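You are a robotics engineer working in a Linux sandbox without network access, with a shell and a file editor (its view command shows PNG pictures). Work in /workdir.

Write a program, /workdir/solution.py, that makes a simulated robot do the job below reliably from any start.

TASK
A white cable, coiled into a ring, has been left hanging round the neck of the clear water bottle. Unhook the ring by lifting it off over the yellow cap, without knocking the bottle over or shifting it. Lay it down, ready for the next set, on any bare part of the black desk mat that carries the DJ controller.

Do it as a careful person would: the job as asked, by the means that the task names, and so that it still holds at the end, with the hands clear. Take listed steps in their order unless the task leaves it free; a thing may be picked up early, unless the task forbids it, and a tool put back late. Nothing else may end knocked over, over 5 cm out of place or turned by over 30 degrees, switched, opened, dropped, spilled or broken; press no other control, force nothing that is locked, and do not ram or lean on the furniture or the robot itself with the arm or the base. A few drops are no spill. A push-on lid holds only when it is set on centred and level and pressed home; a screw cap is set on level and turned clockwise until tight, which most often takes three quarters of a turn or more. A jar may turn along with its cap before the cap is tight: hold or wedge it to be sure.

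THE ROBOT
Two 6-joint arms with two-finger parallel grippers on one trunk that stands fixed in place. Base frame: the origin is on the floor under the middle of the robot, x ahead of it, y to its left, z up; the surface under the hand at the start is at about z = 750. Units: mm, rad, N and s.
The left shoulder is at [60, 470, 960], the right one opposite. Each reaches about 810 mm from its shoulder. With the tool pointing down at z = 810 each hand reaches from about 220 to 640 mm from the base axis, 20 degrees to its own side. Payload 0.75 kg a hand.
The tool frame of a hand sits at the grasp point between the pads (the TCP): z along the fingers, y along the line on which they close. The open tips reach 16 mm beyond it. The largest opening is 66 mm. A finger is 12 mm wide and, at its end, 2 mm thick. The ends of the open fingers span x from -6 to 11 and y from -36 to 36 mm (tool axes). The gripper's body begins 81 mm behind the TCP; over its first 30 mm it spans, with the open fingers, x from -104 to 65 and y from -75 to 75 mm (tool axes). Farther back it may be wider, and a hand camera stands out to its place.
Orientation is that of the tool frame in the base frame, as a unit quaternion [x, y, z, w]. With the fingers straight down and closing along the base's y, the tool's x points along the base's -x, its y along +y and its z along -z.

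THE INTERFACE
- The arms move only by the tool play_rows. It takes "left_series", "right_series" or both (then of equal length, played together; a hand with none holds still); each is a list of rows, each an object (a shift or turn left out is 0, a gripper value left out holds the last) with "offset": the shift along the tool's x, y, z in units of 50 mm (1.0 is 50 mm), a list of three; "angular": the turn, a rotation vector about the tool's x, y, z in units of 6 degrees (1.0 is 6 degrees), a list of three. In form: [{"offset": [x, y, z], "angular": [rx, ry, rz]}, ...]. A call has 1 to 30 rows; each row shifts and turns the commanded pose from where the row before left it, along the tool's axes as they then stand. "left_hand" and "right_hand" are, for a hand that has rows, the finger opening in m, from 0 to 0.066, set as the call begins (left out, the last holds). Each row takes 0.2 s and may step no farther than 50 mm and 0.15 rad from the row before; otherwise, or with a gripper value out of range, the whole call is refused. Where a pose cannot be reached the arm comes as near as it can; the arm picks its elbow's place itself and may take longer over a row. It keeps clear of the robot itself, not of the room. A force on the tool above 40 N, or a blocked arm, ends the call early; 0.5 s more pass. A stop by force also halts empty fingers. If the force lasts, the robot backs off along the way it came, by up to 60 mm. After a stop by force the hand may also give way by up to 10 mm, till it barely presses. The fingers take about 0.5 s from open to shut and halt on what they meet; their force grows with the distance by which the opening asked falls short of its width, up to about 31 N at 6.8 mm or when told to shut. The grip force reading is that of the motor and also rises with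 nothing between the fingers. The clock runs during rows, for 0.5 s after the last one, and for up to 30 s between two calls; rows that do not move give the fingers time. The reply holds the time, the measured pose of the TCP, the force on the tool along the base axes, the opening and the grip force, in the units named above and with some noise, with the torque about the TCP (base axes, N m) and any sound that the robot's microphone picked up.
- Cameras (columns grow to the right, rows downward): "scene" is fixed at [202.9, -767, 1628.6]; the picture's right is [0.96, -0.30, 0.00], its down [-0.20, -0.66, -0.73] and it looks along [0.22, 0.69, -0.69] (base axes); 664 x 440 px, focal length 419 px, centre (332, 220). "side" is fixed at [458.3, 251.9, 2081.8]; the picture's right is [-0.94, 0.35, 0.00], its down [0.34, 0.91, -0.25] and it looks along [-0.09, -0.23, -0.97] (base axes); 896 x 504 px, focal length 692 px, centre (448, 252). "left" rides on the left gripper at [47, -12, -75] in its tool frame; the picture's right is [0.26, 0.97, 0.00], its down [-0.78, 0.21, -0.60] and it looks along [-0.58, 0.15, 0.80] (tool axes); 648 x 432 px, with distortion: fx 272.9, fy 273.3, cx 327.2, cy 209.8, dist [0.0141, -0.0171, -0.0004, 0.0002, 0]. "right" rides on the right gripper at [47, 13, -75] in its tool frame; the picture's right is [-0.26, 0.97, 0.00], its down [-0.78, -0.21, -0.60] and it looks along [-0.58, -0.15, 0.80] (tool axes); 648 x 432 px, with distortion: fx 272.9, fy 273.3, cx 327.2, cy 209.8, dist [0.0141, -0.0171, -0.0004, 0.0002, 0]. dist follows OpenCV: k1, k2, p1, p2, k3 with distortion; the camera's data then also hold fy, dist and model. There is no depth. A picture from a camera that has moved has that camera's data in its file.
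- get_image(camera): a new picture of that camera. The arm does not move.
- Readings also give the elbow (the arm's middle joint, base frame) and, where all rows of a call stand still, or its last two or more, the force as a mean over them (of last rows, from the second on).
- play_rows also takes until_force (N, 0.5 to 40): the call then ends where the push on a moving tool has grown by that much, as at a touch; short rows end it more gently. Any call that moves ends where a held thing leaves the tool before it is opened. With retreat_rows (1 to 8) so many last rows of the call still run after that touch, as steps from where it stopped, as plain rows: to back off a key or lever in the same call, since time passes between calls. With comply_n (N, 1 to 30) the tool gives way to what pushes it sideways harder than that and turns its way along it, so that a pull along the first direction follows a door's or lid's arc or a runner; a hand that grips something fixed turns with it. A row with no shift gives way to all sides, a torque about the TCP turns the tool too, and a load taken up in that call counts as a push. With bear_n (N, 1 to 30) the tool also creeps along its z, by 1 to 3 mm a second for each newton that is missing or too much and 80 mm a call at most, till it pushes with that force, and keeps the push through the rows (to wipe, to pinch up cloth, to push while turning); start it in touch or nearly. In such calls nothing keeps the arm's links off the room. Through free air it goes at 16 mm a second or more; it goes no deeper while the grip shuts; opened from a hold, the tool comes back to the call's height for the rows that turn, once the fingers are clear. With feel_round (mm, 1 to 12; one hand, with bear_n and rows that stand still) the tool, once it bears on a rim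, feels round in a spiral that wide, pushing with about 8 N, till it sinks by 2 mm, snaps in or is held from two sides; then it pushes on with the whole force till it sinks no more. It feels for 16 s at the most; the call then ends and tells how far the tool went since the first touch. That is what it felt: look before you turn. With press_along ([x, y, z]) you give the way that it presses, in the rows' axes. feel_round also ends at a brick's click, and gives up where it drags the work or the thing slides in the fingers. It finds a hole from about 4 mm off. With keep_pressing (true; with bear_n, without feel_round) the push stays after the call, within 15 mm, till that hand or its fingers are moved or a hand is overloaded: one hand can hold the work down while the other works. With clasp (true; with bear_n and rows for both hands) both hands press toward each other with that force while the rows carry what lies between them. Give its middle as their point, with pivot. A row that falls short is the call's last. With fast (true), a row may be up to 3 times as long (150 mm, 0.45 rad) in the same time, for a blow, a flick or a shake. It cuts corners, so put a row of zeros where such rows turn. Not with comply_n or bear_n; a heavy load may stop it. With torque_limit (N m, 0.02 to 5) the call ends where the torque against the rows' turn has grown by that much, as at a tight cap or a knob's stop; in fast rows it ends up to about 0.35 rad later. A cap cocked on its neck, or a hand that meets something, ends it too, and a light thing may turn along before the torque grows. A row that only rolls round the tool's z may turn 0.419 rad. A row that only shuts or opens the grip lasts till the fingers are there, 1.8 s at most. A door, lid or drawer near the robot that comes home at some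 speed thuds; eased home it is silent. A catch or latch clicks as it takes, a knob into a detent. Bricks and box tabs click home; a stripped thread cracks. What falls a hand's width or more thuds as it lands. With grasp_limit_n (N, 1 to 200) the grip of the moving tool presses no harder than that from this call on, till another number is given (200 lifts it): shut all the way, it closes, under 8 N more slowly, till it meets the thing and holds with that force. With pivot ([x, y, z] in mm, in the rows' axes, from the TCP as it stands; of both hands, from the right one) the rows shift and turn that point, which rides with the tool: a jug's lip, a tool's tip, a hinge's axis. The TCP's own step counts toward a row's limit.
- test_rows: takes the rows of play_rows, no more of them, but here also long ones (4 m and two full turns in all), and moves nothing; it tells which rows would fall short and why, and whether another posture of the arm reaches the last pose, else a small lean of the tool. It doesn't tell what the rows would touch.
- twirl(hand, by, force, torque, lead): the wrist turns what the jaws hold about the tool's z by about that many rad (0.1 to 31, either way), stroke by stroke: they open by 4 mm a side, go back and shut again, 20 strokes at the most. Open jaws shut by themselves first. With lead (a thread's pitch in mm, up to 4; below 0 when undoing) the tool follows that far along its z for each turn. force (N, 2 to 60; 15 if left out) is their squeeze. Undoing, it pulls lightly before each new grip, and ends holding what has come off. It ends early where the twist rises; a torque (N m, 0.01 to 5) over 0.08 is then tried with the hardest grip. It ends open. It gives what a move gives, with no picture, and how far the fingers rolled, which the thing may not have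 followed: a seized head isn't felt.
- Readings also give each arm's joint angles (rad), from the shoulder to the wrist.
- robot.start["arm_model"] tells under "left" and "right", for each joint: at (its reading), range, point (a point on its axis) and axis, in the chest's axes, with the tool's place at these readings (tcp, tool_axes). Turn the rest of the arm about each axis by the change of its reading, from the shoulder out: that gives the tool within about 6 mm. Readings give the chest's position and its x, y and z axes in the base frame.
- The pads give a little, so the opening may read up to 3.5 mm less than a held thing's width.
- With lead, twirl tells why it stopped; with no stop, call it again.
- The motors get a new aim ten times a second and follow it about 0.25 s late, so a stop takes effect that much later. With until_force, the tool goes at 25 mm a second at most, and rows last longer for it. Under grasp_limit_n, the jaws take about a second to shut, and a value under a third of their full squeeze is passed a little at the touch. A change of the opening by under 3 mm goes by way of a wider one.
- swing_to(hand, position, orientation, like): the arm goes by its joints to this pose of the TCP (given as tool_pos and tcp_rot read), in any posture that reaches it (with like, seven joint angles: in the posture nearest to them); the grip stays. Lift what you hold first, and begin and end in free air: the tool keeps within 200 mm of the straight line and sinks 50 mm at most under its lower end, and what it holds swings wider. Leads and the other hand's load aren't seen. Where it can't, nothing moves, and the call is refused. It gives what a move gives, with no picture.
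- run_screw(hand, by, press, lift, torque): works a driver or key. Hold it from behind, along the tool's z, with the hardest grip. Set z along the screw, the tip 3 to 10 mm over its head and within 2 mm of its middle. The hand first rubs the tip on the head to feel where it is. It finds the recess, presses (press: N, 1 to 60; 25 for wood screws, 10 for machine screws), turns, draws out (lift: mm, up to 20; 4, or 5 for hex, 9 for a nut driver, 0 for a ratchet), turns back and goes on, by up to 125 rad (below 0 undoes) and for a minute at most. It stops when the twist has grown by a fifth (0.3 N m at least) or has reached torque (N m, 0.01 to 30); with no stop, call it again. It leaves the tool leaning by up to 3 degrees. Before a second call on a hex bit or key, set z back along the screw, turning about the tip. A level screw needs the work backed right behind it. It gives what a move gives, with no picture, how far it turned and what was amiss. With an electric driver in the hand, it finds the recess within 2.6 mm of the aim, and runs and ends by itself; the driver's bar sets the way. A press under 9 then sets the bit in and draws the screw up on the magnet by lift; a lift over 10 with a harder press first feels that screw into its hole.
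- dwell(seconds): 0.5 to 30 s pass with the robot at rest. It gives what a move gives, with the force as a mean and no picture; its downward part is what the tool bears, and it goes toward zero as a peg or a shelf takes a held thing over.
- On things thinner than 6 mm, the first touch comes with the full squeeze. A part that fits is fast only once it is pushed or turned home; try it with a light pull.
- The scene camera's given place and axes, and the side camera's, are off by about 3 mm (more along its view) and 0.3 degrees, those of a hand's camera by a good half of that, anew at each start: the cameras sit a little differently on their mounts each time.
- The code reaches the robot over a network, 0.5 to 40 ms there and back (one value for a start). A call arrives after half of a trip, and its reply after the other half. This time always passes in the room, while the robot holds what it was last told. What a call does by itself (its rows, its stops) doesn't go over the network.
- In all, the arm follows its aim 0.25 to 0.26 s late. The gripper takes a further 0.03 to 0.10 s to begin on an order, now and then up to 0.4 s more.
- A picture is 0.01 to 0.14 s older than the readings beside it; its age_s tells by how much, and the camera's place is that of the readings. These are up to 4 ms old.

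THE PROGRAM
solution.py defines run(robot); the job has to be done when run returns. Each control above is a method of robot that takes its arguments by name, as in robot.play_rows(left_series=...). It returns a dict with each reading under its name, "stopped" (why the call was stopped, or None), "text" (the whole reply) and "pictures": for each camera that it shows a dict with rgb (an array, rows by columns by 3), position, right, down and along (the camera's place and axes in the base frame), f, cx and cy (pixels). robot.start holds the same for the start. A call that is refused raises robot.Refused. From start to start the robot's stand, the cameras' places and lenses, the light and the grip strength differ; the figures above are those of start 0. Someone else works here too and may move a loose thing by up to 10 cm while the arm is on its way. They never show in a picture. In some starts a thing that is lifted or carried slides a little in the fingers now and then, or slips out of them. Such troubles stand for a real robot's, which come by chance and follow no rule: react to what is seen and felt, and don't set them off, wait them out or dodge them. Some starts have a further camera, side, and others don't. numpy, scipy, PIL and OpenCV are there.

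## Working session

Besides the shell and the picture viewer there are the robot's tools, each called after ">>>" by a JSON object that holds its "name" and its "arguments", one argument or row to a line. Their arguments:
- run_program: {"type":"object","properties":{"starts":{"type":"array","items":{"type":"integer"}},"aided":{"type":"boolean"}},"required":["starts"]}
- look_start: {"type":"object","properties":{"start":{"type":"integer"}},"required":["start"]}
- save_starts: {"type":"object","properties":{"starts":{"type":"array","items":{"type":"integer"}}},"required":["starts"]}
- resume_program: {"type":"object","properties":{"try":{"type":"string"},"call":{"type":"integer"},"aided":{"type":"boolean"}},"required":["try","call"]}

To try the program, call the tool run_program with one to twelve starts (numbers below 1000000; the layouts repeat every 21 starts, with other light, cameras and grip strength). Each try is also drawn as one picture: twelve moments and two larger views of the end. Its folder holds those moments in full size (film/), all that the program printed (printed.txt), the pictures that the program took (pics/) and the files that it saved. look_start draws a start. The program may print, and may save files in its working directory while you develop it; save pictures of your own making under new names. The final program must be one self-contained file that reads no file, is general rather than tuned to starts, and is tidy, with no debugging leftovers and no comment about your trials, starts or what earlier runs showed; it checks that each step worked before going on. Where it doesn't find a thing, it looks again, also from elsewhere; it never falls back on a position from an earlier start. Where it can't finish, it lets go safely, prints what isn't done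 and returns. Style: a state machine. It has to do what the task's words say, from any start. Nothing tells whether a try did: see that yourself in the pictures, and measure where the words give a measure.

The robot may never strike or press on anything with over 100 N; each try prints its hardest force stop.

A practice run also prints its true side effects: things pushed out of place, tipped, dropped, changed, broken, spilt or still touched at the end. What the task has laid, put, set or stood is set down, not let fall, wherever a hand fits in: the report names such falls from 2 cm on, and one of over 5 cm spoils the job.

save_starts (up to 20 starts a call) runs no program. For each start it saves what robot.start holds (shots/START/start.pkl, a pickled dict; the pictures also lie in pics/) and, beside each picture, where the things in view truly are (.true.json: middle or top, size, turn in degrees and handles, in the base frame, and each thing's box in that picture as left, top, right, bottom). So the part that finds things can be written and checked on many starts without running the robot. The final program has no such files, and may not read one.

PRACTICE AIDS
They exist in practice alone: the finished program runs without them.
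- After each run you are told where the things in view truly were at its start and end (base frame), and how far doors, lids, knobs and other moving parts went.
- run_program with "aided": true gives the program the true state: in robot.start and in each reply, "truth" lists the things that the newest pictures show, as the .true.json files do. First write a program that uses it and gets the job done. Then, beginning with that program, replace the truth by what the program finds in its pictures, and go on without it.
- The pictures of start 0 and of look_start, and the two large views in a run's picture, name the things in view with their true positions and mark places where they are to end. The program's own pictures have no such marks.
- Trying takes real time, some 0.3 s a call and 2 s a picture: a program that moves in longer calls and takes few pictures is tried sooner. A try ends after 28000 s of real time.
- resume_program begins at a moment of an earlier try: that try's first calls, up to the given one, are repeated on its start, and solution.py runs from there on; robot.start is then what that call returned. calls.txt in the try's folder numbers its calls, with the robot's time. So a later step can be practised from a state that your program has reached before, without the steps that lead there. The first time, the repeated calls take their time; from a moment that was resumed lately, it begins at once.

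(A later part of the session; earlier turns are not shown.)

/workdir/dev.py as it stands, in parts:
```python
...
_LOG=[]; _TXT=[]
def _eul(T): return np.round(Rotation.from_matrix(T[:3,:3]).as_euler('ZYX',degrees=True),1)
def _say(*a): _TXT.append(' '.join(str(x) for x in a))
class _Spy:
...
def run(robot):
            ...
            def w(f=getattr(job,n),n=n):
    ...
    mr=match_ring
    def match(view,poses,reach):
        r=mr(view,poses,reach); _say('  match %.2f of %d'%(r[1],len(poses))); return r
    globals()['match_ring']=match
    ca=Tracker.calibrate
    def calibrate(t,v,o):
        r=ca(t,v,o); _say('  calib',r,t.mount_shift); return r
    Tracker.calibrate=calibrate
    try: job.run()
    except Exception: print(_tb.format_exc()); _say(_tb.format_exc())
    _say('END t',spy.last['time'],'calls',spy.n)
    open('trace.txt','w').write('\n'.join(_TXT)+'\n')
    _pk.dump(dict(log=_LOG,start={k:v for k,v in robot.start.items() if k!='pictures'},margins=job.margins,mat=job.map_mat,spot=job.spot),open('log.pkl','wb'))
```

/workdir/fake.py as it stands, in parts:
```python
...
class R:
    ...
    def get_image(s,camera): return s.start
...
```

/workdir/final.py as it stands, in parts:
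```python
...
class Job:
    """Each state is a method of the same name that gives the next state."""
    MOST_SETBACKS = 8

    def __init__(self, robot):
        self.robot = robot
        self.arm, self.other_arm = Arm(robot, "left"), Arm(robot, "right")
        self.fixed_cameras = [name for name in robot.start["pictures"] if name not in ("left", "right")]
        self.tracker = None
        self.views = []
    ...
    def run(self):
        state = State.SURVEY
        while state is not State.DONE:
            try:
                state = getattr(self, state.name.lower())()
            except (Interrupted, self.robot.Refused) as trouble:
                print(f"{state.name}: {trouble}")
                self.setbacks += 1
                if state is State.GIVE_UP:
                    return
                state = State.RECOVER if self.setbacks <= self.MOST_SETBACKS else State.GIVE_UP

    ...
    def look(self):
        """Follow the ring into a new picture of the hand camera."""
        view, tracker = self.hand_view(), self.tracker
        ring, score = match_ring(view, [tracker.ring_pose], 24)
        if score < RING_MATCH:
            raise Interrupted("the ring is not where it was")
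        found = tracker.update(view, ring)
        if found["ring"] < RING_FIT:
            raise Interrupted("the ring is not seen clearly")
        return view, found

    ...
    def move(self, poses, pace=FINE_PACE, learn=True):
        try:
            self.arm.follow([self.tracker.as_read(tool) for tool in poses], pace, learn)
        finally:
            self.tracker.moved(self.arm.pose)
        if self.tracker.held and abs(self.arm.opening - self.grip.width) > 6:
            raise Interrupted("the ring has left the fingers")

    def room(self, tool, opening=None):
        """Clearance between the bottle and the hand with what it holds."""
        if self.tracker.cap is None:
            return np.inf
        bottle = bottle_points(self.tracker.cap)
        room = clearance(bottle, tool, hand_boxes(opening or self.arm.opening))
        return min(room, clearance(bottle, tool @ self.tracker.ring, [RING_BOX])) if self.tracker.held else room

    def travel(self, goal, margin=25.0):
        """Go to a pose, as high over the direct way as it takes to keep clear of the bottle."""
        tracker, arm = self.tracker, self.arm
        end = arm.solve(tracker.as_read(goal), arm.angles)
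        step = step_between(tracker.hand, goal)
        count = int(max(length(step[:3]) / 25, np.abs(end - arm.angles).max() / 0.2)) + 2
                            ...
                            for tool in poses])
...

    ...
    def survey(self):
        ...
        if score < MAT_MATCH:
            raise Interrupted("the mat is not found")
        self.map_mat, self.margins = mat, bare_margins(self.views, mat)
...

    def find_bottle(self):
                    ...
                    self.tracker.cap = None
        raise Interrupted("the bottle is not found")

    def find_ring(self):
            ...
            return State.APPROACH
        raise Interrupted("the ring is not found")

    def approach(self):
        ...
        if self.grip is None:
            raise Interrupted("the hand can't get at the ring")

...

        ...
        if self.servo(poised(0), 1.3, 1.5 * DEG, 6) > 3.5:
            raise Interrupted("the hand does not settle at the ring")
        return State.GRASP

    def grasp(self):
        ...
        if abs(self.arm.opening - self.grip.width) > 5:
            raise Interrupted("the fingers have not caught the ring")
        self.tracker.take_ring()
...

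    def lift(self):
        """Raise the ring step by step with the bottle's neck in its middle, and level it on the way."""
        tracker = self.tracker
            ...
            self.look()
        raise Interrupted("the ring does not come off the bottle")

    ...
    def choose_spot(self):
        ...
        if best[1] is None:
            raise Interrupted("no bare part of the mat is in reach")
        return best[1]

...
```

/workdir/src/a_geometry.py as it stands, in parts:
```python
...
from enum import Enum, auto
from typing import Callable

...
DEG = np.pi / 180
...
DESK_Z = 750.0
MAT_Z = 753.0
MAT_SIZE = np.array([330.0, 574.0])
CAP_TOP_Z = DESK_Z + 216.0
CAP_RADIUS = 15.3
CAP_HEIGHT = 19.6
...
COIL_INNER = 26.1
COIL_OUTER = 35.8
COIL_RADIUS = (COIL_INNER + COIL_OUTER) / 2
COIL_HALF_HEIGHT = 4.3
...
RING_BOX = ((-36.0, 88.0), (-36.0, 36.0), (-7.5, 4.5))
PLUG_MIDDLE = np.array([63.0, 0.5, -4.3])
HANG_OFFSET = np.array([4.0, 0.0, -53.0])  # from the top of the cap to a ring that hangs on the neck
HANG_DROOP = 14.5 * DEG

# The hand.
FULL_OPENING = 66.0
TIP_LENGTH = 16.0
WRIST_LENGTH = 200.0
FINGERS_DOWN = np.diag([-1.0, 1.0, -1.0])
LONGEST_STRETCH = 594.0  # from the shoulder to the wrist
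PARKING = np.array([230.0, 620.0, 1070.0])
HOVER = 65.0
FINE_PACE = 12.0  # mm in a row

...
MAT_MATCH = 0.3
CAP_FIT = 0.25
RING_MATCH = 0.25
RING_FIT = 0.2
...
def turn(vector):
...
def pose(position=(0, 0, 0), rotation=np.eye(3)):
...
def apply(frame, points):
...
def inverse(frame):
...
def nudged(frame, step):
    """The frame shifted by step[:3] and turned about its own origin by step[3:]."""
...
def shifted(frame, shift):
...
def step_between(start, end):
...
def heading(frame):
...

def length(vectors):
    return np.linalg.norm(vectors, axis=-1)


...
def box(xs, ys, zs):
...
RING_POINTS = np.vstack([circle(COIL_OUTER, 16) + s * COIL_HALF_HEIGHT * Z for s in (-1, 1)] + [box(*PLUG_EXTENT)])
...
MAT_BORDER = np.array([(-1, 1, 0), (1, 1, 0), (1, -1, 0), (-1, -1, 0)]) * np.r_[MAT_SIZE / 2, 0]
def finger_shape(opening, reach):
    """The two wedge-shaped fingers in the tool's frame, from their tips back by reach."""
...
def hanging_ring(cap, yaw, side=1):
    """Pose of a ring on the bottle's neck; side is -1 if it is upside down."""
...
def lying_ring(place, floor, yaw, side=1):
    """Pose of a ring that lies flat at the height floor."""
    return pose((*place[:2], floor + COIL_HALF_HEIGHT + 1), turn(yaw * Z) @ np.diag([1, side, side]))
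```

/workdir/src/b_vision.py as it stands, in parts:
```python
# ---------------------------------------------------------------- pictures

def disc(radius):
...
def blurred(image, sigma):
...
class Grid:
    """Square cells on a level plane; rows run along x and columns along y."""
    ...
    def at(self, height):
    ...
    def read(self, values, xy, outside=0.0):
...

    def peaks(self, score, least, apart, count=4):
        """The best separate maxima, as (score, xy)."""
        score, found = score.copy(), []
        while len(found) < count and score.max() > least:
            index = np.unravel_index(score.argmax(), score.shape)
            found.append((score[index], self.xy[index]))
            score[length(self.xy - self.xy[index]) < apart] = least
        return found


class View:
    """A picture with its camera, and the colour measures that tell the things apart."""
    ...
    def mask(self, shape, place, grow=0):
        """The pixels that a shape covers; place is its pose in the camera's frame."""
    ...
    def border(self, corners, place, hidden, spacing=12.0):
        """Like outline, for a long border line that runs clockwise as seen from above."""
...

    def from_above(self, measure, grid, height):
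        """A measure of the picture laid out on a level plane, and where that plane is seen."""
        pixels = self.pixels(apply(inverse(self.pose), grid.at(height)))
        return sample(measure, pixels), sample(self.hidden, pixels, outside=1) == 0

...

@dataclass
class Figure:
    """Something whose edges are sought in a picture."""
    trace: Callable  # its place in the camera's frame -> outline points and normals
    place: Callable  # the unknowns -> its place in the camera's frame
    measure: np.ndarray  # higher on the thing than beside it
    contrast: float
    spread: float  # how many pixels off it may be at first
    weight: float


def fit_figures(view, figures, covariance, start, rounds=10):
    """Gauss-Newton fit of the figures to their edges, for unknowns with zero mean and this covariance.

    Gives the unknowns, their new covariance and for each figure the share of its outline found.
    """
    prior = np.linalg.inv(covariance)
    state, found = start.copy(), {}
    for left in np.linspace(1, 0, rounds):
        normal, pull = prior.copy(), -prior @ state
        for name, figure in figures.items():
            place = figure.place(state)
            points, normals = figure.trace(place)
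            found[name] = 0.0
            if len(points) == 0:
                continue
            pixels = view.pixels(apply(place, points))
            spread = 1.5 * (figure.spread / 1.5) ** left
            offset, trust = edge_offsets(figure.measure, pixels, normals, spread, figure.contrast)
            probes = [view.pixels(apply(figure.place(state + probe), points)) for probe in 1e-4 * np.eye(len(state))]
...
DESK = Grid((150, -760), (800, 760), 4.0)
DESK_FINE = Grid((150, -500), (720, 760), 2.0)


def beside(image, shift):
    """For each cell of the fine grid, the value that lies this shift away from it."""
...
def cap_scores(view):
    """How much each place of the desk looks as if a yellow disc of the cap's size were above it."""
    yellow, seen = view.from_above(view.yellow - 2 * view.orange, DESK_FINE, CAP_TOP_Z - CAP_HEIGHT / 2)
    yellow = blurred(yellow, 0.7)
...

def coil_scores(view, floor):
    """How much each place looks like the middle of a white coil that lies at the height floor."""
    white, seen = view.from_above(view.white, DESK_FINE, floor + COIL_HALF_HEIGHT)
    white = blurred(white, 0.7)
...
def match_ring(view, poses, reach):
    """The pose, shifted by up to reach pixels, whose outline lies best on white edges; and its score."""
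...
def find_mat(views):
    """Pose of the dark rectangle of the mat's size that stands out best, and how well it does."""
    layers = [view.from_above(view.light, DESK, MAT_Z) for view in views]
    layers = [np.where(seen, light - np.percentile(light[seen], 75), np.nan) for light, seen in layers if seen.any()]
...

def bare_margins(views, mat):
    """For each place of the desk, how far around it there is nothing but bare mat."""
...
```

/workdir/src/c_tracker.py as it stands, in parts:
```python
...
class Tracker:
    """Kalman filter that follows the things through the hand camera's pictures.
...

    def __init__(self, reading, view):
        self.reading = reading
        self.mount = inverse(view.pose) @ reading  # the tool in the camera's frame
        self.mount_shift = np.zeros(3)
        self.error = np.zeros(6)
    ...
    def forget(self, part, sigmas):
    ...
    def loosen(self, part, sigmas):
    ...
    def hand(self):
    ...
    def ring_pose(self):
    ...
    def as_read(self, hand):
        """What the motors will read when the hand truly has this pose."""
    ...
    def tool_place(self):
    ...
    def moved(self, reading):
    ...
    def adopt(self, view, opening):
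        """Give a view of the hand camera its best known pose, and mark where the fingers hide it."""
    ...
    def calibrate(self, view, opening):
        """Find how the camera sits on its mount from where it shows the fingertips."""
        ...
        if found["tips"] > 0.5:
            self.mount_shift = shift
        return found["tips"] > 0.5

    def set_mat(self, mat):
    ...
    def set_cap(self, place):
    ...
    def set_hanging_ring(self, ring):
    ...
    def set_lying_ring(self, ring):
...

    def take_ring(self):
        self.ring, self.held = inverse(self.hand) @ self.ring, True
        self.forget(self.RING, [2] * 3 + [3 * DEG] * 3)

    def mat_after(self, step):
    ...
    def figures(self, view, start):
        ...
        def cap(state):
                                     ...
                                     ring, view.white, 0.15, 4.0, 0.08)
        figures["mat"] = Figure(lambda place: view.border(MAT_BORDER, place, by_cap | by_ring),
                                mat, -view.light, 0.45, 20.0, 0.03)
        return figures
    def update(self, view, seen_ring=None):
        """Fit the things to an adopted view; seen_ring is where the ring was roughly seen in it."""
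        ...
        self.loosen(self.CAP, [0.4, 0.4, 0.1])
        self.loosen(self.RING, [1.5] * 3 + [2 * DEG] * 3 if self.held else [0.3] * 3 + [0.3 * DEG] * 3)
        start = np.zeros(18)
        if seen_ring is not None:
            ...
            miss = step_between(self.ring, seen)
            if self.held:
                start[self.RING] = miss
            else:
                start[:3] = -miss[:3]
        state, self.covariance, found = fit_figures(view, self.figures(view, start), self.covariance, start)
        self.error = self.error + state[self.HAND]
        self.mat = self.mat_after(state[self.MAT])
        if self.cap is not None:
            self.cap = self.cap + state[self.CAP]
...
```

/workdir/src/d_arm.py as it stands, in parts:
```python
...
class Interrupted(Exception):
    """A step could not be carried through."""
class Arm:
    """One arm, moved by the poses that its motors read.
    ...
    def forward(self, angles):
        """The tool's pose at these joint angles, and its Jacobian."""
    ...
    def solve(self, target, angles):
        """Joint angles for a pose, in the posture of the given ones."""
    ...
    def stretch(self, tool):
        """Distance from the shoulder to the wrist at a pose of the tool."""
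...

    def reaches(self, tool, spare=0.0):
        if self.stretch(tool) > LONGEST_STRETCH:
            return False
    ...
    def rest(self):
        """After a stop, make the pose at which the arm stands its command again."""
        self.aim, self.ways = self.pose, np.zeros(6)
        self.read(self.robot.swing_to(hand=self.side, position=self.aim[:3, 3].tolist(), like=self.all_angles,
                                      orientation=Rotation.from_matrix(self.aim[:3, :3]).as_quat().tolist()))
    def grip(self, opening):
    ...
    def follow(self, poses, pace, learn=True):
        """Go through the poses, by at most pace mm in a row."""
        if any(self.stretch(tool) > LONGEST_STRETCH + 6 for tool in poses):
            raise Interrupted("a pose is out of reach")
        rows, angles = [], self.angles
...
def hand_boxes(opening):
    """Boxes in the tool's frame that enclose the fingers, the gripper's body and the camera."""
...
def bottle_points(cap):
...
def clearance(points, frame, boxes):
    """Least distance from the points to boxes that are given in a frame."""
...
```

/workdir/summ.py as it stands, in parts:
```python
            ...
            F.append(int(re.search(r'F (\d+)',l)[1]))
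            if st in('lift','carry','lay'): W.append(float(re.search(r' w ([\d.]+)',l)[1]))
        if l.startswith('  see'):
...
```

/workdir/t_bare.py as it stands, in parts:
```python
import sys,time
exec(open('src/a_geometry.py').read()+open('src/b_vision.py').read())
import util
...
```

View /workdir/m.png

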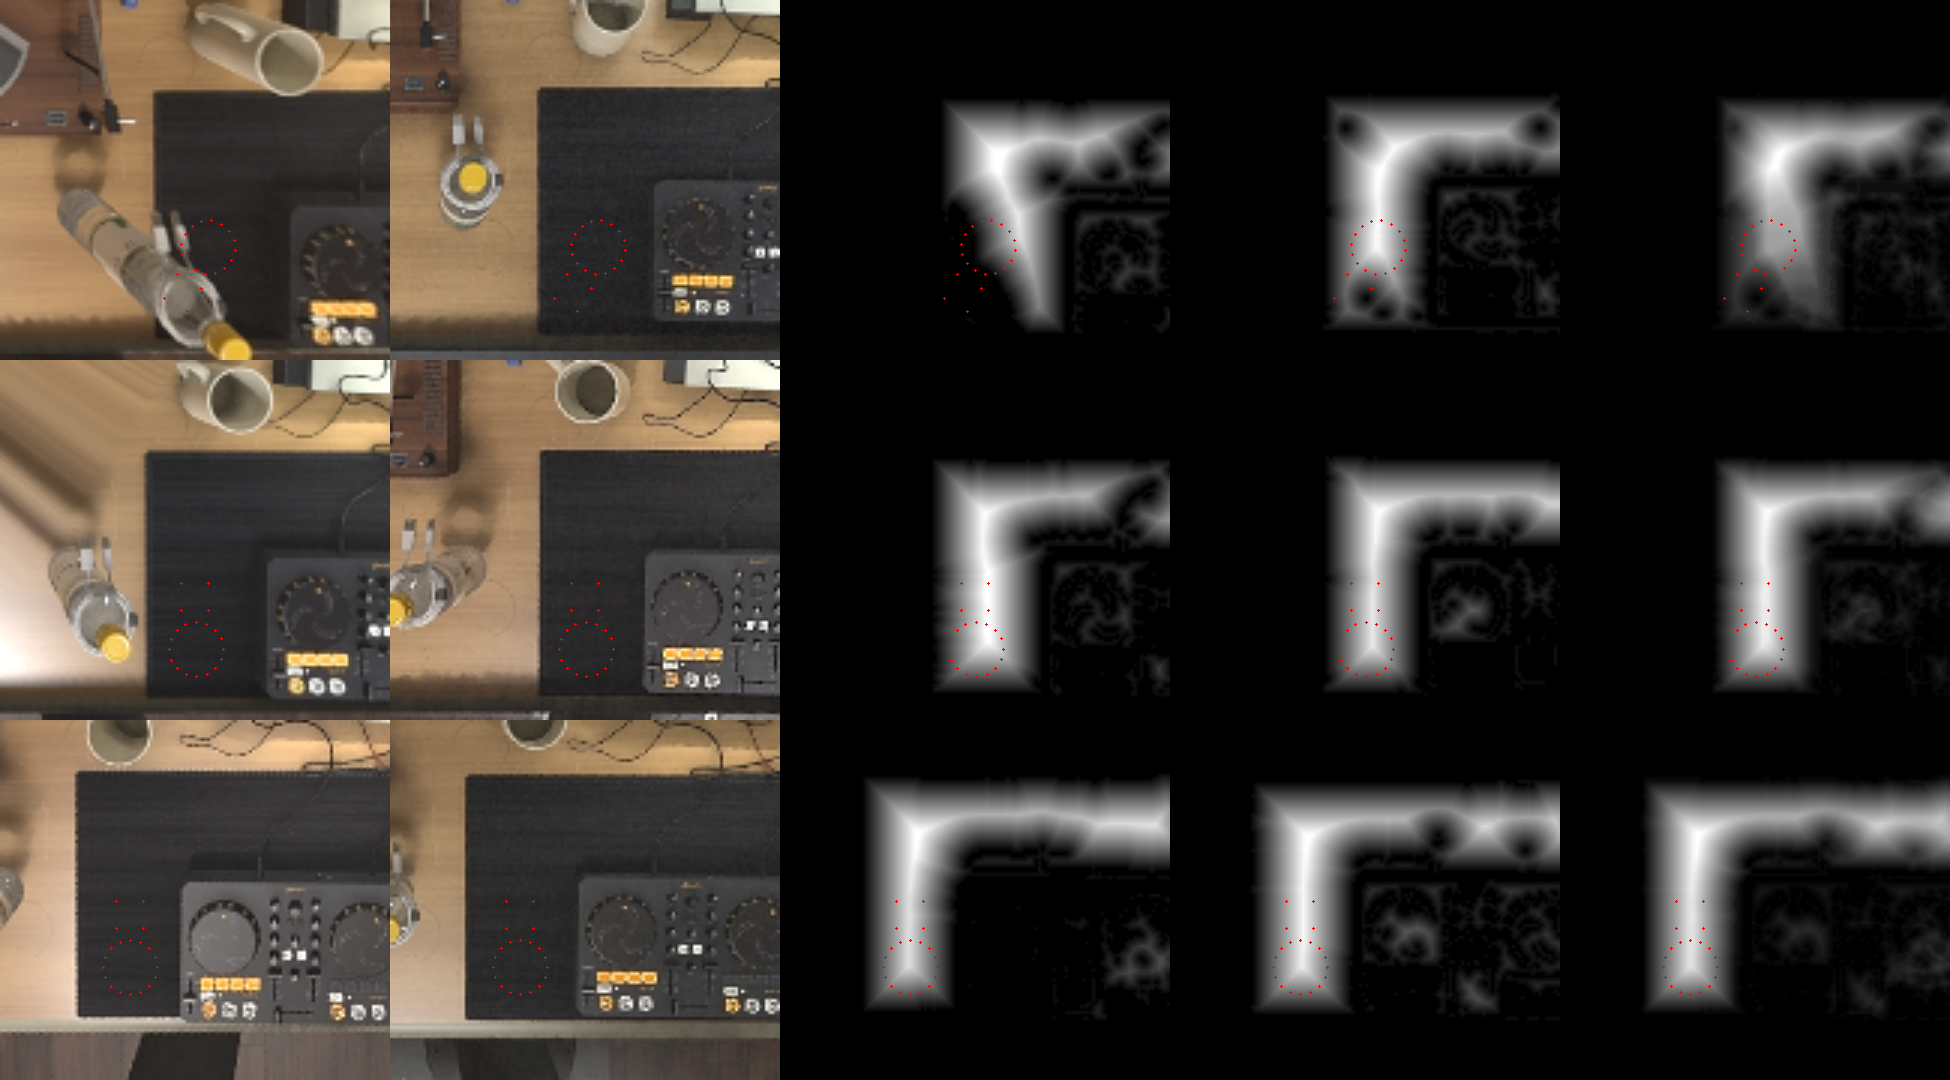

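```bash
cd /workdir; grep -h calib runs/00[678]*/trace.txt | grep -c True; grep -h calib runs/00[678]*/trace.txt | grep -c False; cp -r src src_v1; python - <<'E'
def sub(f,a,b,n=1):
    s=open(f).read(); assert s.count(a)>=1,(f,a); open(f,'w').write(s.replace(a,b))
g='src/a_geometry.py'
sub(g,'''MAT_SIZE = np.array([330.0, 574.0])
''','''MAT_SIZE = np.array([330.0, 574.0])
FLOORS = (MAT_Z, MAT_Z + 40.0)  # where a fallen ring may lie: on the desk or mat, or on a low device
''')
sub(g,'''HANG_DROOP = 14.5 * DEG
''','''HANG_DROOP = 14.5 * DEG
LYING_HEIGHT = 7.0
''')
sub(g,'''WRIST_LENGTH = 200.0
''','''PINCH_POINT = np.array([3.0, 0.0, 7.0])  # in the tool's frame
WRIST_LENGTH = 200.0
''')
sub(g,'''LONGEST_STRETCH = 594.0  # from the shoulder to the wrist
PARKING = np.array([230.0, 620.0, 1070.0])
HOVER = 65.0
''','''EASY_STRETCH = 555.0  # from the shoulder to the wrist
LONGEST_STRETCH = 594.0
PARKING = np.array([230.0, 620.0, 1070.0])
LOOKOUTS = [(x, y) for x in (330, 520) for y in (150, -50, 350, -200, 550)]
HOVER = 65.0
SAFE_Z = CAP_TOP_Z + HOVER
''')
sub(g,'''CAP_FIT = 0.25
''','''CAP_MATCH = 0.15
CAP_FIT = 0.2
COIL_MATCH = 0.3
''')
sub(g,'''def length(vectors):''','''def upside(frame):
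    """1 if the frame's z points up, else -1."""
    return 1 if frame[2, 2] > 0 else -1


def slant(frame):
    return np.arccos(min(abs(frame[2, 2]), 1.0))


def length(vectors):''')
sub(g,"floor + COIL_HALF_HEIGHT + 1)","floor + LYING_HEIGHT)")
v='src/b_vision.py'
sub(v,'''    def peaks(self, score, least, apart, count=4):
        """The best separate maxima, as (score, xy)."""
        score, found = score.copy(), []
        while len(found) < count and score.max() > least:
            index = np.unravel_index(score.argmax(), score.shape)
            found.append((score[index], self.xy[index]))
            score[length(self.xy - self.xy[index]) < apart] = least
        return found
''','''    def peaks(self, score, least, count):
        """The places of the best separate maxima."""
        score, found = score.copy(), []
        while len(found) < count and score.max() > least:
            found.append(self.xy[np.unravel_index(score.argmax(), score.shape)])
            score[length(self.xy - found[-1]) < 60] = 0
        return found

    def peak_near(self, score, place, least):
        return self.peaks(score * (length(self.xy - place) < 140), least, 1)
''')
sub(v,'''    def from_above(self, measure, grid, height):
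        """A measure of the picture laid out on a level plane, and where that plane is seen."""
        pixels = self.pixels(apply(inverse(self.pose), grid.at(height)))
''','''    def at(self, measure, points):
        """A measure of the picture at a grid of points in the room, and which of them are seen."""
        pixels = self.pixels(apply(inverse(self.pose), points))
''')
sub(v,"view.from_above(view.yellow - 2 * view.orange, DESK_FINE, CAP_TOP_Z - CAP_HEIGHT / 2)","view.at(view.yellow - 2 * view.orange, DESK_FINE.at(CAP_TOP_Z - CAP_HEIGHT / 2))")
sub(v,"def coil_scores(view, floor):","def coil_scores(view, floor=MAT_Z):")
sub(v,"view.from_above(view.white, DESK_FINE, floor + COIL_HALF_HEIGHT)","view.at(view.white, DESK_FINE.at(floor + LYING_HEIGHT))")
sub(v,"view.from_above(view.light, DESK, MAT_Z) for","view.at(view.light, DESK.at(MAT_Z)) for")
sub(v,'''DESK_FINE = Grid((150, -500), (720, 760), 2.0)
''','''DESK_FINE = Grid((150, -500), (720, 760), 2.0)
MAT = Grid(-MAT_SIZE / 2 - 8, MAT_SIZE / 2 + 8, 4.0)  # in the mat's own frame
ON_MAT = np.all(np.abs(MAT.xy) < MAT_SIZE / 2, axis=-1)
''')
s=open(v).read(); s=s[:s.index('def bare_margins')]+'''def mat_light(view, mat):
    """How much lighter than bare mat each of its places looks, and which of them are seen."""
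    light, seen = view.at(blurred(view.light, 0.7), apply(mat, MAT.at(0)))
    light, seen = blurred(light, 0.75), seen & ON_MAT
    return light - (np.percentile(light[seen], 30) if seen.any() else 0), seen


def margins_of(free):
    return cv2.distanceTransform(free.astype(np.uint8), cv2.DIST_L2, 5) * MAT.cell


def bare_margins(view, mat):
    """For each place of the mat, how far around it the view shows nothing but bare mat."""
    light, seen = mat_light(view, mat)
    return margins_of(seen & (light < 0.5) & (length(np.dstack(np.gradient(light, MAT.cell))) < 0.015))


def clutter_margins(view, mat):
    """For each place of the mat, how far it is from anything light that the view shows on it."""
    light, seen = mat_light(view, mat)
    return margins_of(~seen | (light < 0.8))

'''
open(v,'w').write(s)
t='src/c_tracker.py'
sub(t,'''    def __init__(self, reading, view):
        self.reading = reading
        self.mount = inverse(view.pose) @ reading  # the tool in the camera's frame
''','''    def __init__(self, reading, camera):
        self.reading = reading
        self.mount = inverse(camera) @ reading  # the tool in the camera's frame
''')
sub(t,'''            self.mount_shift = shift
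        return found["tips"] > 0.5
''','''            self.mount_shift = shift
''')
sub(t,'''    def take_ring(self):
        self.ring, self.held = inverse(self.hand) @ self.ring, True
        self.forget(self.RING, [2] * 3 + [3 * DEG] * 3)
''','''    def set_held_ring(self, ring):
        self.ring, self.held = inverse(self.hand) @ ring, True
        self.forget(self.RING, [1.5] * 3 + [2 * DEG] * 3)

    def loosen_grip(self):
        """A held ring may slide a little, but above all it pivots between the pads."""
        pivoting = np.eye(6)
        pivoting[:3, 3:] = np.cross(np.eye(3), self.ring[:3, 3] - PINCH_POINT).T
        spread = pivoting * [0.7, 0.5, 0.5, 0.7 * DEG, 3 * DEG, 1 * DEG]
        self.covariance[self.RING, self.RING] += spread @ spread.T
''')
sub(t,'''        self.loosen(self.RING, [1.5] * 3 + [2 * DEG] * 3 if self.held else [0.3] * 3 + [0.3 * DEG] * 3)
''','''        if self.held:
            self.loosen_grip()
        else:
            self.loosen(self.RING, [0.3] * 3 + [0.3 * DEG] * 3)
''')
a='src/d_arm.py'
sub(a,'''    def reaches(self, tool, spare=0.0):
''','''    def inward(self, point):
        """The level direction from a point toward the shoulder."""
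        way = (self.shoulder - point) * (1, 1, 0)
        return way / length(way)

    def eased(self, tool, stretch, most):
        """The pose, leant toward the shoulder by at most this angle to come down to this stretch."""
        lean = np.clip((self.stretch(tool) - stretch) / (0.85 * WRIST_LENGTH), 0, most)
        return nudged(tool, np.r_[0, 0, 0, lean * np.cross(Z, self.inward(tool[:3, 3]))])

    def reaches(self, tool, spare=0.0):
''')
sub(a,'''        if any(self.stretch(tool) > LONGEST_STRETCH + 6 for tool in poses):
''','''        poses = [self.eased(tool, LONGEST_STRETCH, 15 * DEG) for tool in poses]
        if any(self.stretch(tool) > LONGEST_STRETCH + 6 for tool in poses):
''')
sub(a,'''        self.aim, self.ways = self.pose, np.zeros(6)
''','''        self.aim, self.ways = self.forward(self.angles + self.sag)[0], np.zeros(6)
''')
s=open(a).read(); s=s[:s.index('@dataclass\nclass Grasp')]+'''@dataclass
class Grasp:
    tool: np.ndarray  # the tool's pose in the ring's frame
    opening: float
    width: float
    cost: float

    def fingertips(self):
        """Where the open fingertips are, in the ring's frame."""
        return apply(self.tool, np.vstack(finger_shape(self.opening, 0)))


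def grasps(side, hanging):
    """The ways to take hold of the ring: across both plugs or, if it lies, across the coil's strands."""
    if hanging:
        pinch, best_lean, places = PINCH_POINT, -8 * side, [(PLUG_MIDDLE, 0.0, 56.0, 33.0, 0.0)]
    else:
        pinch, best_lean = np.r_[PINCH_POINT[:2], TIP_LENGTH - LYING_HEIGHT], 0
        places = [(PLUG_MIDDLE * (1, 1, 0), 0.0, 52.0, 33.0, 0.0)]
        places += [(COIL_RADIUS * turn(angle * Z)[:, 0], angle + 90 * DEG, 32.0, 9.0, 12.0)
                   for angle in np.arange(60, 301, 30) * DEG]
    for point, yaw, opening, width, cost in places:
        for about in (0, np.pi):
            for lean in (0, -8, 8, -16, 16, -24, 24, -32, 32):
                rotation = turn(yaw * Z) @ turn(lean * DEG * Y) @ turn(about * Z) @ np.diag([1, -side, -side])
                tool = pose(point - rotation @ pinch, rotation)
                yield Grasp(tool, opening, width, cost + 0.5 * abs(lean - best_lean) + 3 * about)

'''
open(a,'w').write(s)
E
cat > src/e_job.py <<'E'

# ---------------------------------------------------------------- the job

class State(Enum):
    SURVEY = auto()
    MAP_MAT = auto()
    FIND_BOTTLE = auto()
    FIND_RING = auto()
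    SEARCH_DESK = auto()
    APPROACH = auto()
    GRASP = auto()
    UNHOOK = auto()
    PICK_UP = auto()
    CARRY = auto()
    LAY = auto()
    VERIFY = auto()
    WITHDRAW = auto()
    RECOVER = auto()
    GIVE_UP = auto()
    DONE = auto()


class Job:
    """Each state is a method of the same name that gives the next state."""
    MOST_SETBACKS = 10
    YAWS = np.arange(0, 360, 6) * DEG

    def __init__(self, robot):
        self.robot = robot
        self.arm, self.other_arm = Arm(robot, "left"), Arm(robot, "right")
        self.fixed_cameras = [name for name in robot.start["pictures"] if name not in ("left", "right")]
        self.tracker = Tracker(self.arm.pose, View(robot.start["pictures"]["left"]).pose)
        self.views = []
        self.margins = np.zeros(ON_MAT.shape, np.float32)
        self.grip = None
        self.spot = None  # where the ring is to lie, in the mat's frame
        self.set_down = False  # whether the ring last left the fingers by being set down
        self.done = False

    def run(self):
        state, setbacks = State.SURVEY, 0
        while state is not State.DONE:
            try:
                state = getattr(self, state.name.lower())()
            except (Interrupted, self.robot.Refused) as trouble:
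                print(f"{state.name}: {trouble}")
                setbacks += 1
                if setbacks > self.MOST_SETBACKS + 3:
                    break
                state = State.RECOVER if setbacks <= self.MOST_SETBACKS else State.GIVE_UP
        print("The ring lies on the bare mat." if self.done else "Not done: the ring has not been laid on the bare mat.")

    # ---- seeing

    def picture(self, camera):
        return View(self.robot.get_image(camera=camera)["pictures"][camera])

    def hand_view(self):
        view = self.picture("left")
        self.tracker.adopt(view, self.arm.opening)
        return view

    def view_from(self, tool):
        """Go to a pose and take a picture there; also gives how well the known things fit it."""
        self.travel(tool)
        view = self.hand_view()
        return view, self.tracker.update(view)

    def look(self):
        """Follow the ring into a new picture of the hand camera."""
        view, tracker = self.hand_view(), self.tracker
        ring, score = match_ring(view, [tracker.ring_pose], 24)
        if score < RING_MATCH:
            raise Interrupted("the ring is not where it was")
        if tracker.update(view, ring).get("ring", 0) < RING_FIT:
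            raise Interrupted("the ring is not seen clearly")
        return view

    def lock_on(self, view, pose_lists, start_tracking):
        """Start to follow the ring at the pose that fits the view best, trying the best of each list."""
        best, best_fit = None, RING_FIT
        for poses in pose_lists:
            ring, score = match_ring(view, poses, 18)
            if score > RING_MATCH:
                tracker = copy.deepcopy(self.tracker)
                start_tracking(tracker, ring)
                fit = tracker.update(copy.copy(view), ring).get("ring", 0)
                if fit > best_fit:
                    best, best_fit = tracker, fit
        if best is not None:
            self.tracker = best
        return best is not None

    def guesses(self, scores_in, least):
        """Places worth a close look: by the pictures at hand, then from one lookout after another."""
        lookouts = [self.overhead(np.r_[place, DESK_Z], SAFE_Z + 40) for place in LOOKOUTS]
        further = ([self.view_from(tool)[0]] for tool in lookouts if self.arm.reaches(tool))
        tried = []
        for views in chain([self.views], further):
            scores = sum(blurred(cv2.dilate(scores_in(view).clip(0), disc(4)), 2.0) for view in views)
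            for place in DESK_FINE.peaks(scores, least, 3):
                if all(length(place - other) > 30 for other in tried):
                    tried.append(place)
                    yield place

    def margin(self, points):
        """The least margin of bare mat round some points, which are given in the mat's frame."""
        return MAT.read(self.margins, points[None, :, :2]).min()

    def hooked(self):
        """Whether the ring is round the bottle's neck or right above it."""
        return length((self.tracker.cap - self.tracker.ring_pose[:3, 3])[:2]) < COIL_INNER

    def holding(self):
        return self.tracker.held and self.arm.opening > 4

    # ---- moving

    def move(self, poses, pace=FINE_PACE, learn=True):
        try:
            self.arm.follow([self.tracker.as_read(tool) for tool in poses], pace, learn)
        finally:
            self.tracker.moved(self.arm.pose)
        if self.tracker.held and not self.holding():
            raise Interrupted("the ring has left the fingers")

    def room(self, tool, opening=None):
        """Clearance between the bottle and the hand with what it holds."""
        if self.tracker.cap is None:
            return np.inf
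        bottle = bottle_points(self.tracker.cap)
        room = clearance(bottle, tool, hand_boxes(opening or self.arm.opening))
        return min(room, clearance(bottle, tool @ self.tracker.ring, [RING_BOX])) if self.tracker.held else room

    def travel(self, goal):
        """Go to a pose, as high over the direct way as it takes to keep clear of the bottle."""
        tracker, arm = self.tracker, self.arm
        end = arm.solve(arm.eased(tracker.as_read(goal), LONGEST_STRETCH, 15 * DEG), arm.angles)
        count = int(max(length(goal[:3, 3] - tracker.hand[:3, 3]) / 25, np.abs(end - arm.angles).max() / 0.2)) + 2
        poses = [nudged(arm.forward(angles)[0], tracker.error) for angles in np.linspace(arm.angles, end, count)]
        margin = min(25, self.room(poses[0]), self.room(goal)) - 1
        direct = np.array([tool[2, 3] for tool in poses])
        lifts = np.array([next(up for up in count_from(0, 5) if self.room(shifted(tool, up * Z)) >= margin) for tool in poses])
        needed = (direct + lifts) * (lifts > 0)
        heights = np.maximum.reduce([direct, needed, np.r_[needed[1:], 0], np.r_[0, needed[:-1]]])
        heights = np.minimum(np.maximum.accumulate(heights), np.maximum.accumulate(heights[::-1])[::-1])
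        self.move([shifted(tool, up * Z) for tool, up in zip(poses, heights - direct)] + [goal], 28)

    def overhead(self, point, level):
        """A pose at this level from which the hand camera looks down on a point, leaning as the reach asks."""
        inward = self.arm.inward(point)
        upright = turn(-15 * DEG * Y) @ turn(np.pi * Z) @ FINGERS_DOWN
        for lean in np.arange(0, 35, 2) * DEG:
            tool = pose(point + 35 * X + (level - point[2]) * (Z + np.tan(lean) * inward),
                        turn(lean * np.cross(Z, inward)) @ upright)
            if self.arm.stretch(tool) < EASY_STRETCH:
                break
        return tool

    def parked(self, arm):
        return pose(PARKING * (1, np.sign(arm.shoulder[1]), 1), FINGERS_DOWN)

    def servo(self, goal, tolerance, tries):
        """Correct the hand's pose by what the camera sees till it is close to goal(); says whether it is."""
        for tried in range(tries):
            self.move([goal()])
            self.look()
            miss = step_between(self.tracker.hand, goal())
            if max(length(miss[:3]), 50 * length(miss[3:])) < tolerance * (1 + 0.15 * tried):
                return True
        return False

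    def touch_down(self, goal):
        """Lower the hand through the pose goal in small steps, till something beneath stops it."""
        for up in range(9, -31, -5):
            self.move([shifted(goal, up * Z)], 5, learn=False)
            if self.tracker.hand[2, 3] - goal[2, 3] - up > 6:
                return
        raise Interrupted("nothing is felt beneath the hand")

    def lowest(self, tool, ring):
        """Height of the lowest point of the fingers and a ring, whose pose is given in the tool's frame."""
        return apply(tool, np.vstack([apply(ring, RING_POINTS), *finger_shape(self.arm.opening, 0)]))[:, 2].min()

    def lowered(self, tool, up, ring=None):
        """The pose at the height that leaves this much between the mat's level and the hand with its ring."""
        return shifted(tool, (MAT_Z + up - self.lowest(tool, self.tracker.ring if ring is None else ring)) * Z)

    def laying(self, spot):
        """The hand's pose that puts the ring on a spot of the mat."""
        tool = self.tracker.as_read(self.tracker.mat @ spot @ self.grip.tool)
        return nudged(self.arm.eased(tool, EASY_STRETCH, 7 * DEG), self.tracker.error)

    def let_go(self):
        """Open the fingers gently and draw them out the way they came."""
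        tracker = self.tracker
        tracker.ring, tracker.held = tracker.ring_pose, False
        if self.arm.opening < self.grip.opening - 12:
            self.arm.grip(self.arm.opening + 8)
        self.arm.grip(self.grip.opening)
        self.move([tracker.hand @ pose(-back * Z) for back in (20, HOVER)])

    def put_down(self):
        """Lower the held ring back round the neck if it is over it, else onto the desk, and let go."""
        tracker = self.tracker
        if self.hooked():
            ring = tracker.hand @ inverse(self.grip.tool)
            home = hanging_ring(tracker.cap, heading(ring), upside(ring)) @ self.grip.tool
            self.move([shifted(tracker.hand, (tracker.cap - tracker.ring_pose[:3, 3]) * (1, 1, 0)), home], 8)
        else:
            tool = self.lowered(tracker.hand if self.spot is None else self.laying(self.spot), 30)
            self.travel(tool)
            self.touch_down(self.lowered(tool, 0, inverse(self.grip.tool)))
        self.let_go()

    # ---- choosing

    def choose_grasp(self):
        """The cheapest grasp that keeps clear of the bottle and of the things on the mat, and is in reach."""
        tracker, ring, hanging = self.tracker, self.tracker.ring, self.hooked()
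        options = []
        for grasp in grasps(upside(ring), hanging):
            tool = ring @ grasp.tool
            room = min(self.room(tool @ pose(-back * Z), grasp.opening) for back in (0, 25, 50))
            tips = apply(inverse(tracker.mat) @ ring, grasp.fingertips())
            crowded = not hanging and np.all(np.abs(tips[:, :2]) < MAT_SIZE / 2 - 10) and self.margin(tips) < 2
            strain = max(self.arm.stretch(tool) - EASY_STRETCH, 0)
            if room > 8:
                options.append((grasp.cost - min(room, 20) + 20 * crowded + 0.3 * strain, grasp))
        for _, grasp in sorted(options, key=lambda option: option[0]):
            if self.arm.reaches(tracker.as_read(ring @ grasp.tool @ pose(-25 * Z)), 0.1):
                return grasp
        raise Interrupted("the hand can't get at the ring")

    def choose_spot(self):
        """A pose for the ring, in the mat's frame, that has bare mat all round and is easy to reach."""
        tracker = self.tracker
        carried = inverse(tracker.mat) @ tracker.hand @ inverse(self.grip.tool)
        places = MAT.xy[::2, ::2][self.margins[::2, ::2] > COIL_OUTER]
        options = []
        for change in np.arange(-180, 180, 15) * DEG if len(places) else []:
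            ring = lying_ring((0, 0), 0, heading(carried) + change, upside(carried))
            margins = MAT.read(self.margins, places[:, None] + apply(ring, RING_POINTS)[:, :2]).min(axis=1)
            for place, margin in zip(places[margins > 6], margins[margins > 6]):
                spot = shifted(ring, np.r_[place, 0])
                strain = max(self.arm.stretch(tracker.mat @ spot @ self.grip.tool) - EASY_STRETCH, 0)
                options.append((12 * abs(change) + 0.004 * strain ** 2 - min(margin, 28), spot))
        best_cost, best = np.inf, None
        for cost, spot in sorted(options, key=lambda option: option[0]):
            if cost >= best_cost:
                break
            tool = self.laying(spot)
            room = self.room(tool, self.grip.opening)
            cost += 0.6 * max(50 - room, 0)
            if room > 20 and cost < best_cost and self.arm.reaches(tracker.as_read(shifted(tool, HOVER * Z)), 0.1):
                best_cost, best = cost, spot
        if best is None:
            raise Interrupted("no bare part of the mat is in reach")
        return best

    # ---- the states

    def survey(self):
        """With both arms out of the way, find the mat in the fixed cameras' pictures."""
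        self.other_arm.follow([self.parked(self.other_arm)], 35)
        self.travel(self.parked(self.arm))
        self.arm.grip(FULL_OPENING)
        view = self.picture("left")
        self.tracker = Tracker(self.arm.pose, view.pose)
        self.tracker.calibrate(view, self.arm.opening)
        self.views = [self.picture(camera) for camera in self.fixed_cameras]
        mat, score = find_mat(self.views)
        if score < MAT_MATCH:
            self.views += self.sweep()
            mat, score = find_mat(self.views)
        if score < MAT_MATCH:
            raise Interrupted("the mat is not found")
        self.tracker.set_mat(mat)
        return State.MAP_MAT

    def sweep(self):
        """Pictures of the desk from the lookouts."""
        views = []
        for tool in (self.overhead(np.r_[place, DESK_Z], SAFE_Z + 40) for place in LOOKOUTS):
            if self.arm.reaches(tool):
                self.travel(tool)
                views.append(self.hand_view())
        return views

    def map_mat(self):
        """Find the bare parts of the mat, with a close look at its end toward the arm."""
        surveyed = self.tracker.mat
        end = apply(surveyed, (MAT_SIZE[1] / 2 - 70) * Y)
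        view, _ = self.view_from(self.overhead(end, SAFE_Z))
        maps = [bare_margins(other, surveyed) for other in self.views] + [bare_margins(view, self.tracker.mat)]
        self.margins = np.max(maps + [self.margins], axis=0)
        self.views.append(view)
        return State.FIND_BOTTLE

    def find_bottle(self):
        """Find the cap, and make sure of it by seeing it in the same place from two poses of the hand."""
        for guess in self.guesses(cap_scores, CAP_MATCH):
            tool = self.overhead(np.r_[guess, CAP_TOP_Z], SAFE_Z + 40)
            if not self.arm.reaches(tool):
                continue
            view, _ = self.view_from(tool)
            for place in DESK_FINE.peak_near(cap_scores(view), guess, CAP_MATCH):
                before = copy.deepcopy(self.tracker)
                self.tracker.set_cap(place)
                self.tracker.update(view)
                view, found = self.view_from(shifted(self.overhead(self.tracker.cap, SAFE_Z), 20 * X))
                if found.get("cap", 0) > CAP_FIT:
                    self.views.append(view)
                    return State.FIND_RING
                self.tracker = before
                self.tracker.moved(self.arm.pose)
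        raise Interrupted("the bottle is not found")

    def find_ring(self):
        """Look for the ring round the bottle's neck, from straight above and then from either side."""
        def hang(tracker, ring):
            tracker.set_hanging_ring(hanging_ring(tracker.cap, heading(ring), upside(ring)))

        for aside in (0, 30, -30):
            view, _ = self.view_from(shifted(self.overhead(self.tracker.cap, SAFE_Z), aside * Y))
            poses = [[hanging_ring(self.tracker.cap, yaw, side) for yaw in self.YAWS] for side in (1, -1)]
            if self.lock_on(view, poses, hang):
                return State.APPROACH
        return State.SEARCH_DESK

    def search_desk(self):
        """Look for a ring that lies somewhere on the desk."""
        for guess in self.guesses(coil_scores, COIL_MATCH):
            tools = (self.overhead(np.r_[guess, MAT_Z], level) for level in np.linspace(MAT_Z + 135, SAFE_Z, 6))
            tool = next((tool for tool in tools if self.room(tool) > 30 and self.arm.reaches(tool)), None)
            if tool is None:
                continue
            view, _ = self.view_from(tool)
            poses = [[lying_ring(place, floor, yaw, side) for yaw in self.YAWS] for floor in FLOORS
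                     for place in DESK_FINE.peak_near(coil_scores(view, floor), guess, COIL_MATCH) for side in (1, -1)]
            if self.lock_on(view, poses, Tracker.set_lying_ring):
                return State.VERIFY if self.set_down else State.APPROACH
        raise Interrupted("the ring is not found")

    def approach(self):
        """Bring the open fingers round the ring in stages, with a look at each."""
        def poised(back):
            return lambda: self.tracker.ring @ self.grip.tool @ pose(-back * Z)

        self.grip = self.choose_grasp()
        self.travel(poised(85)())
        self.arm.grip(self.grip.opening)
        self.look()
        self.servo(poised(50), 8, 2)
        self.servo(poised(25), 4, 3)
        if not self.servo(poised(0 if self.hooked() else 12), 2, 8):
            raise Interrupted("the hand does not settle at the ring")
        if not self.hooked():
            self.touch_down(poised(0)())
        return State.GRASP

    def grasp(self):
        self.arm.grip(self.grip.width + 8)
        self.arm.grip(0)
        self.set_down = False
        if abs(self.arm.opening - self.grip.width) > 5:
            raise Interrupted("the fingers have not caught the ring")
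        self.tracker.set_held_ring(self.tracker.ring)
        self.look()
        return State.UNHOOK if self.hooked() else State.PICK_UP

    def unhook(self):
        """Raise the ring step by step with the bottle's neck in its middle, and level it on the way."""
        tracker = self.tracker
        for _ in range(20):
            ring = tracker.ring_pose
            if apply(ring, RING_POINTS)[:, 2].min() > tracker.cap[2] + 22:
                return State.CARRY
            if slant(ring) > STEEPEST_SLANT:
                raise Interrupted("the ring has tipped in the fingers")
            free = ring[2, 3] > tracker.cap[2] + HANG_OFFSET[2] + 7
            tilt = step_between(ring, lying_ring((0, 0), 0, heading(ring), upside(ring)))[3:]
            tilt *= free * 3 * DEG / max(length(tilt), 3 * DEG)
            centring = (tracker.cap - ring[:3, 3])[:2] * (1.0 if free else 0.4)
            rise = np.clip(20 - 3 * length(centring), 3, 15)
            self.move([nudged(ring, np.r_[centring, rise, tilt]) @ inverse(tracker.ring)], 8)
            self.look()
        raise Interrupted("the ring does not come off the bottle")

    def pick_up(self):
        """Raise a ring that is not on the bottle clear of the low things on the desk."""
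        for _ in range(6):
            if self.lowest(self.tracker.hand, self.tracker.ring) > MAT_Z + HOVER - 10:
                return State.CARRY
            self.move([shifted(self.tracker.hand, 30 * Z)])
            self.look()
        raise Interrupted("the ring does not come off the desk")

    def carry(self):
        """Take the ring to a bare spot, and see from above that it still is bare."""
        self.spot = self.choose_spot()
        self.travel(self.lowered(self.laying(self.spot), HOVER))
        view = self.look()
        view.hidden |= view.mask([box(*RING_BOX)], self.tracker.tool_place() @ self.tracker.ring, grow=15)
        self.margins = np.minimum(self.margins, clutter_margins(view, self.tracker.mat))
        if self.margin(apply(self.spot, RING_POINTS)) < 3:
            raise Interrupted("the spot is not bare")
        return State.LAY

    def lay(self):
        """Lower the ring till the mat stops the hand, and let go of it."""
        self.servo(lambda: self.lowered(self.laying(self.spot), 30), 5, 2)
        self.servo(lambda: self.lowered(self.laying(self.spot), 14), 4, 3)
        self.touch_down(self.lowered(self.laying(self.spot), 0, inverse(self.grip.tool)))
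        self.set_down = True
        self.let_go()
        self.tracker.set_lying_ring(lying_ring(self.tracker.mat[:2, :3] @ self.spot[:3, 3] + self.tracker.mat[:2, 3], MAT_Z,
                                               heading(self.tracker.ring), upside(self.tracker.ring)))
        return State.VERIFY

    def verify(self):
        """See that the ring lies flat on bare mat; if it does not, it is taken up again."""
        self.look()
        ring = inverse(self.tracker.mat) @ self.tracker.ring
        self.done = self.margin(apply(ring, RING_POINTS)) > 0 and slant(ring) < 15 * DEG and ring[2, 3] < 25
        return State.WITHDRAW if self.done else State.APPROACH

    def withdraw(self):
        """See that the bottle still stands in its place, and take the hand away."""
        self.tracker.ring = None
        _, found = self.view_from(self.overhead(self.tracker.cap, SAFE_Z))
        if found.get("cap", 0) < CAP_FIT:
            print("The bottle is not seen where it stood.")
        self.travel(self.parked(self.arm))
        return State.DONE

    def recover(self):
        """Go on if the ring is still in the fingers; else get clear and look at everything afresh."""
        if self.done:
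            return State.WITHDRAW
        if self.holding():
            pivots = [pose(PINCH_POINT, turn(angle * Y)) @ pose(-PINCH_POINT) for angle in np.arange(-96, 97, 6) * DEG]
            view = self.hand_view()
            poses = [self.tracker.hand @ pivot @ inverse(self.grip.tool) for pivot in pivots]
            if self.lock_on(view, [poses], Tracker.set_held_ring):
                if not self.hooked():
                    return State.PICK_UP
                if slant(self.tracker.ring_pose) < STEEPEST_SLANT:
                    return State.UNHOOK
            self.put_down()
        elif self.tracker.ring is not None and self.grip is not None:
            self.let_go()
        self.tracker.ring = None
        return State.SURVEY

    def give_up(self):
        """Leave the ring in a safe place and take the hand away."""
        if self.holding():
            self.put_down()
        elif self.tracker.ring is not None and self.grip is not None:
            self.let_go()
        self.tracker.ring = None
        self.travel(self.parked(self.arm))
        return State.DONE


def run(robot):
    Job(robot).run()
E
python - <<'E'
def sub(f,a,b):
    s=open(f).read(); assert a in s,(f,a); open(f,'w').write(s.replace(a,b))
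g='src/a_geometry.py'
sub(g,"from typing import","from itertools import chain, count as count_from\nfrom typing import")
sub(g,"LYING_HEIGHT = 7.0\n","LYING_HEIGHT = 7.0\nSTEEPEST_SLANT = 30 * DEG  # of a ring that is to pass over the cap\n")
t='src/c_tracker.py'
sub(t,'''        figures["mat"] = Figure(lambda place: view.border(MAT_BORDER, place, by_cap | by_ring),
                                mat, -view.light, 0.45, 20.0, 0.03)''','''        if self.mat is not None:
            figures["mat"] = Figure(lambda place: view.border(MAT_BORDER, place, by_cap | by_ring),
                                    mat, -view.light, 0.45, 20.0, 0.03)''')
sub(t,'''        self.mat = self.mat_after(state[self.MAT])
''','''        if self.mat is not None:
            self.mat = self.mat_after(state[self.MAT])
''')
d='dev.py'
sub(d,"mat=job.map_mat,","mat=job.tracker.mat,")
sub(d,"r=ca(t,v,o); _say('  calib',r,t.mount_shift); return r","ca(t,v,o); _say('  calib',t.mount_shift); _LOG[-1]['calib']=1")
sub(d,"    try: job.run()\n","""    sm=Tracker.set_mat
    def set_mat(t,m): _LOG[-1]['mat']=m; _say('  mat',m[:2,3],heading(m)/DEG); sm(t,m)
    Tracker.set_mat=set_mat
    cs=job.choose_spot
    def choose_spot():
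        s=cs(); w=job.tracker.mat@s; _say('  spot',w[:2,3],_eul(w),'margin %.0f'%job.margin(apply(s,RING_POINTS))); return s
    job.choose_spot=choose_spot
    cg=job.choose_grasp
    def choose_grasp():
        g=cg(); _say('  grasp',g.tool[:3,3],_eul(g.tool),'room %.0f'%job.room(job.tracker.ring@g.tool,g.opening)); return g
    job.choose_grasp=choose_grasp
    globals()['print']=lambda *a:(_say('  PRINT',*a),_print(*a))
    if 'inject' in globals(): inject(job,spy)
    try: job.run()
""")
sub(d,"_S=['']","_S=['']; _print=print")
E
sed -i "s/std=\['survey'.*/std=['survey','map_mat','find_bottle','find_ring','approach','grasp','unhook','carry','lay','verify','withdraw']/; s/if st in('lift','carry','lay')/if st in('unhook','carry')/" summ.py; ./mk.sh
```

```text
24
0
1320 solution.py
```

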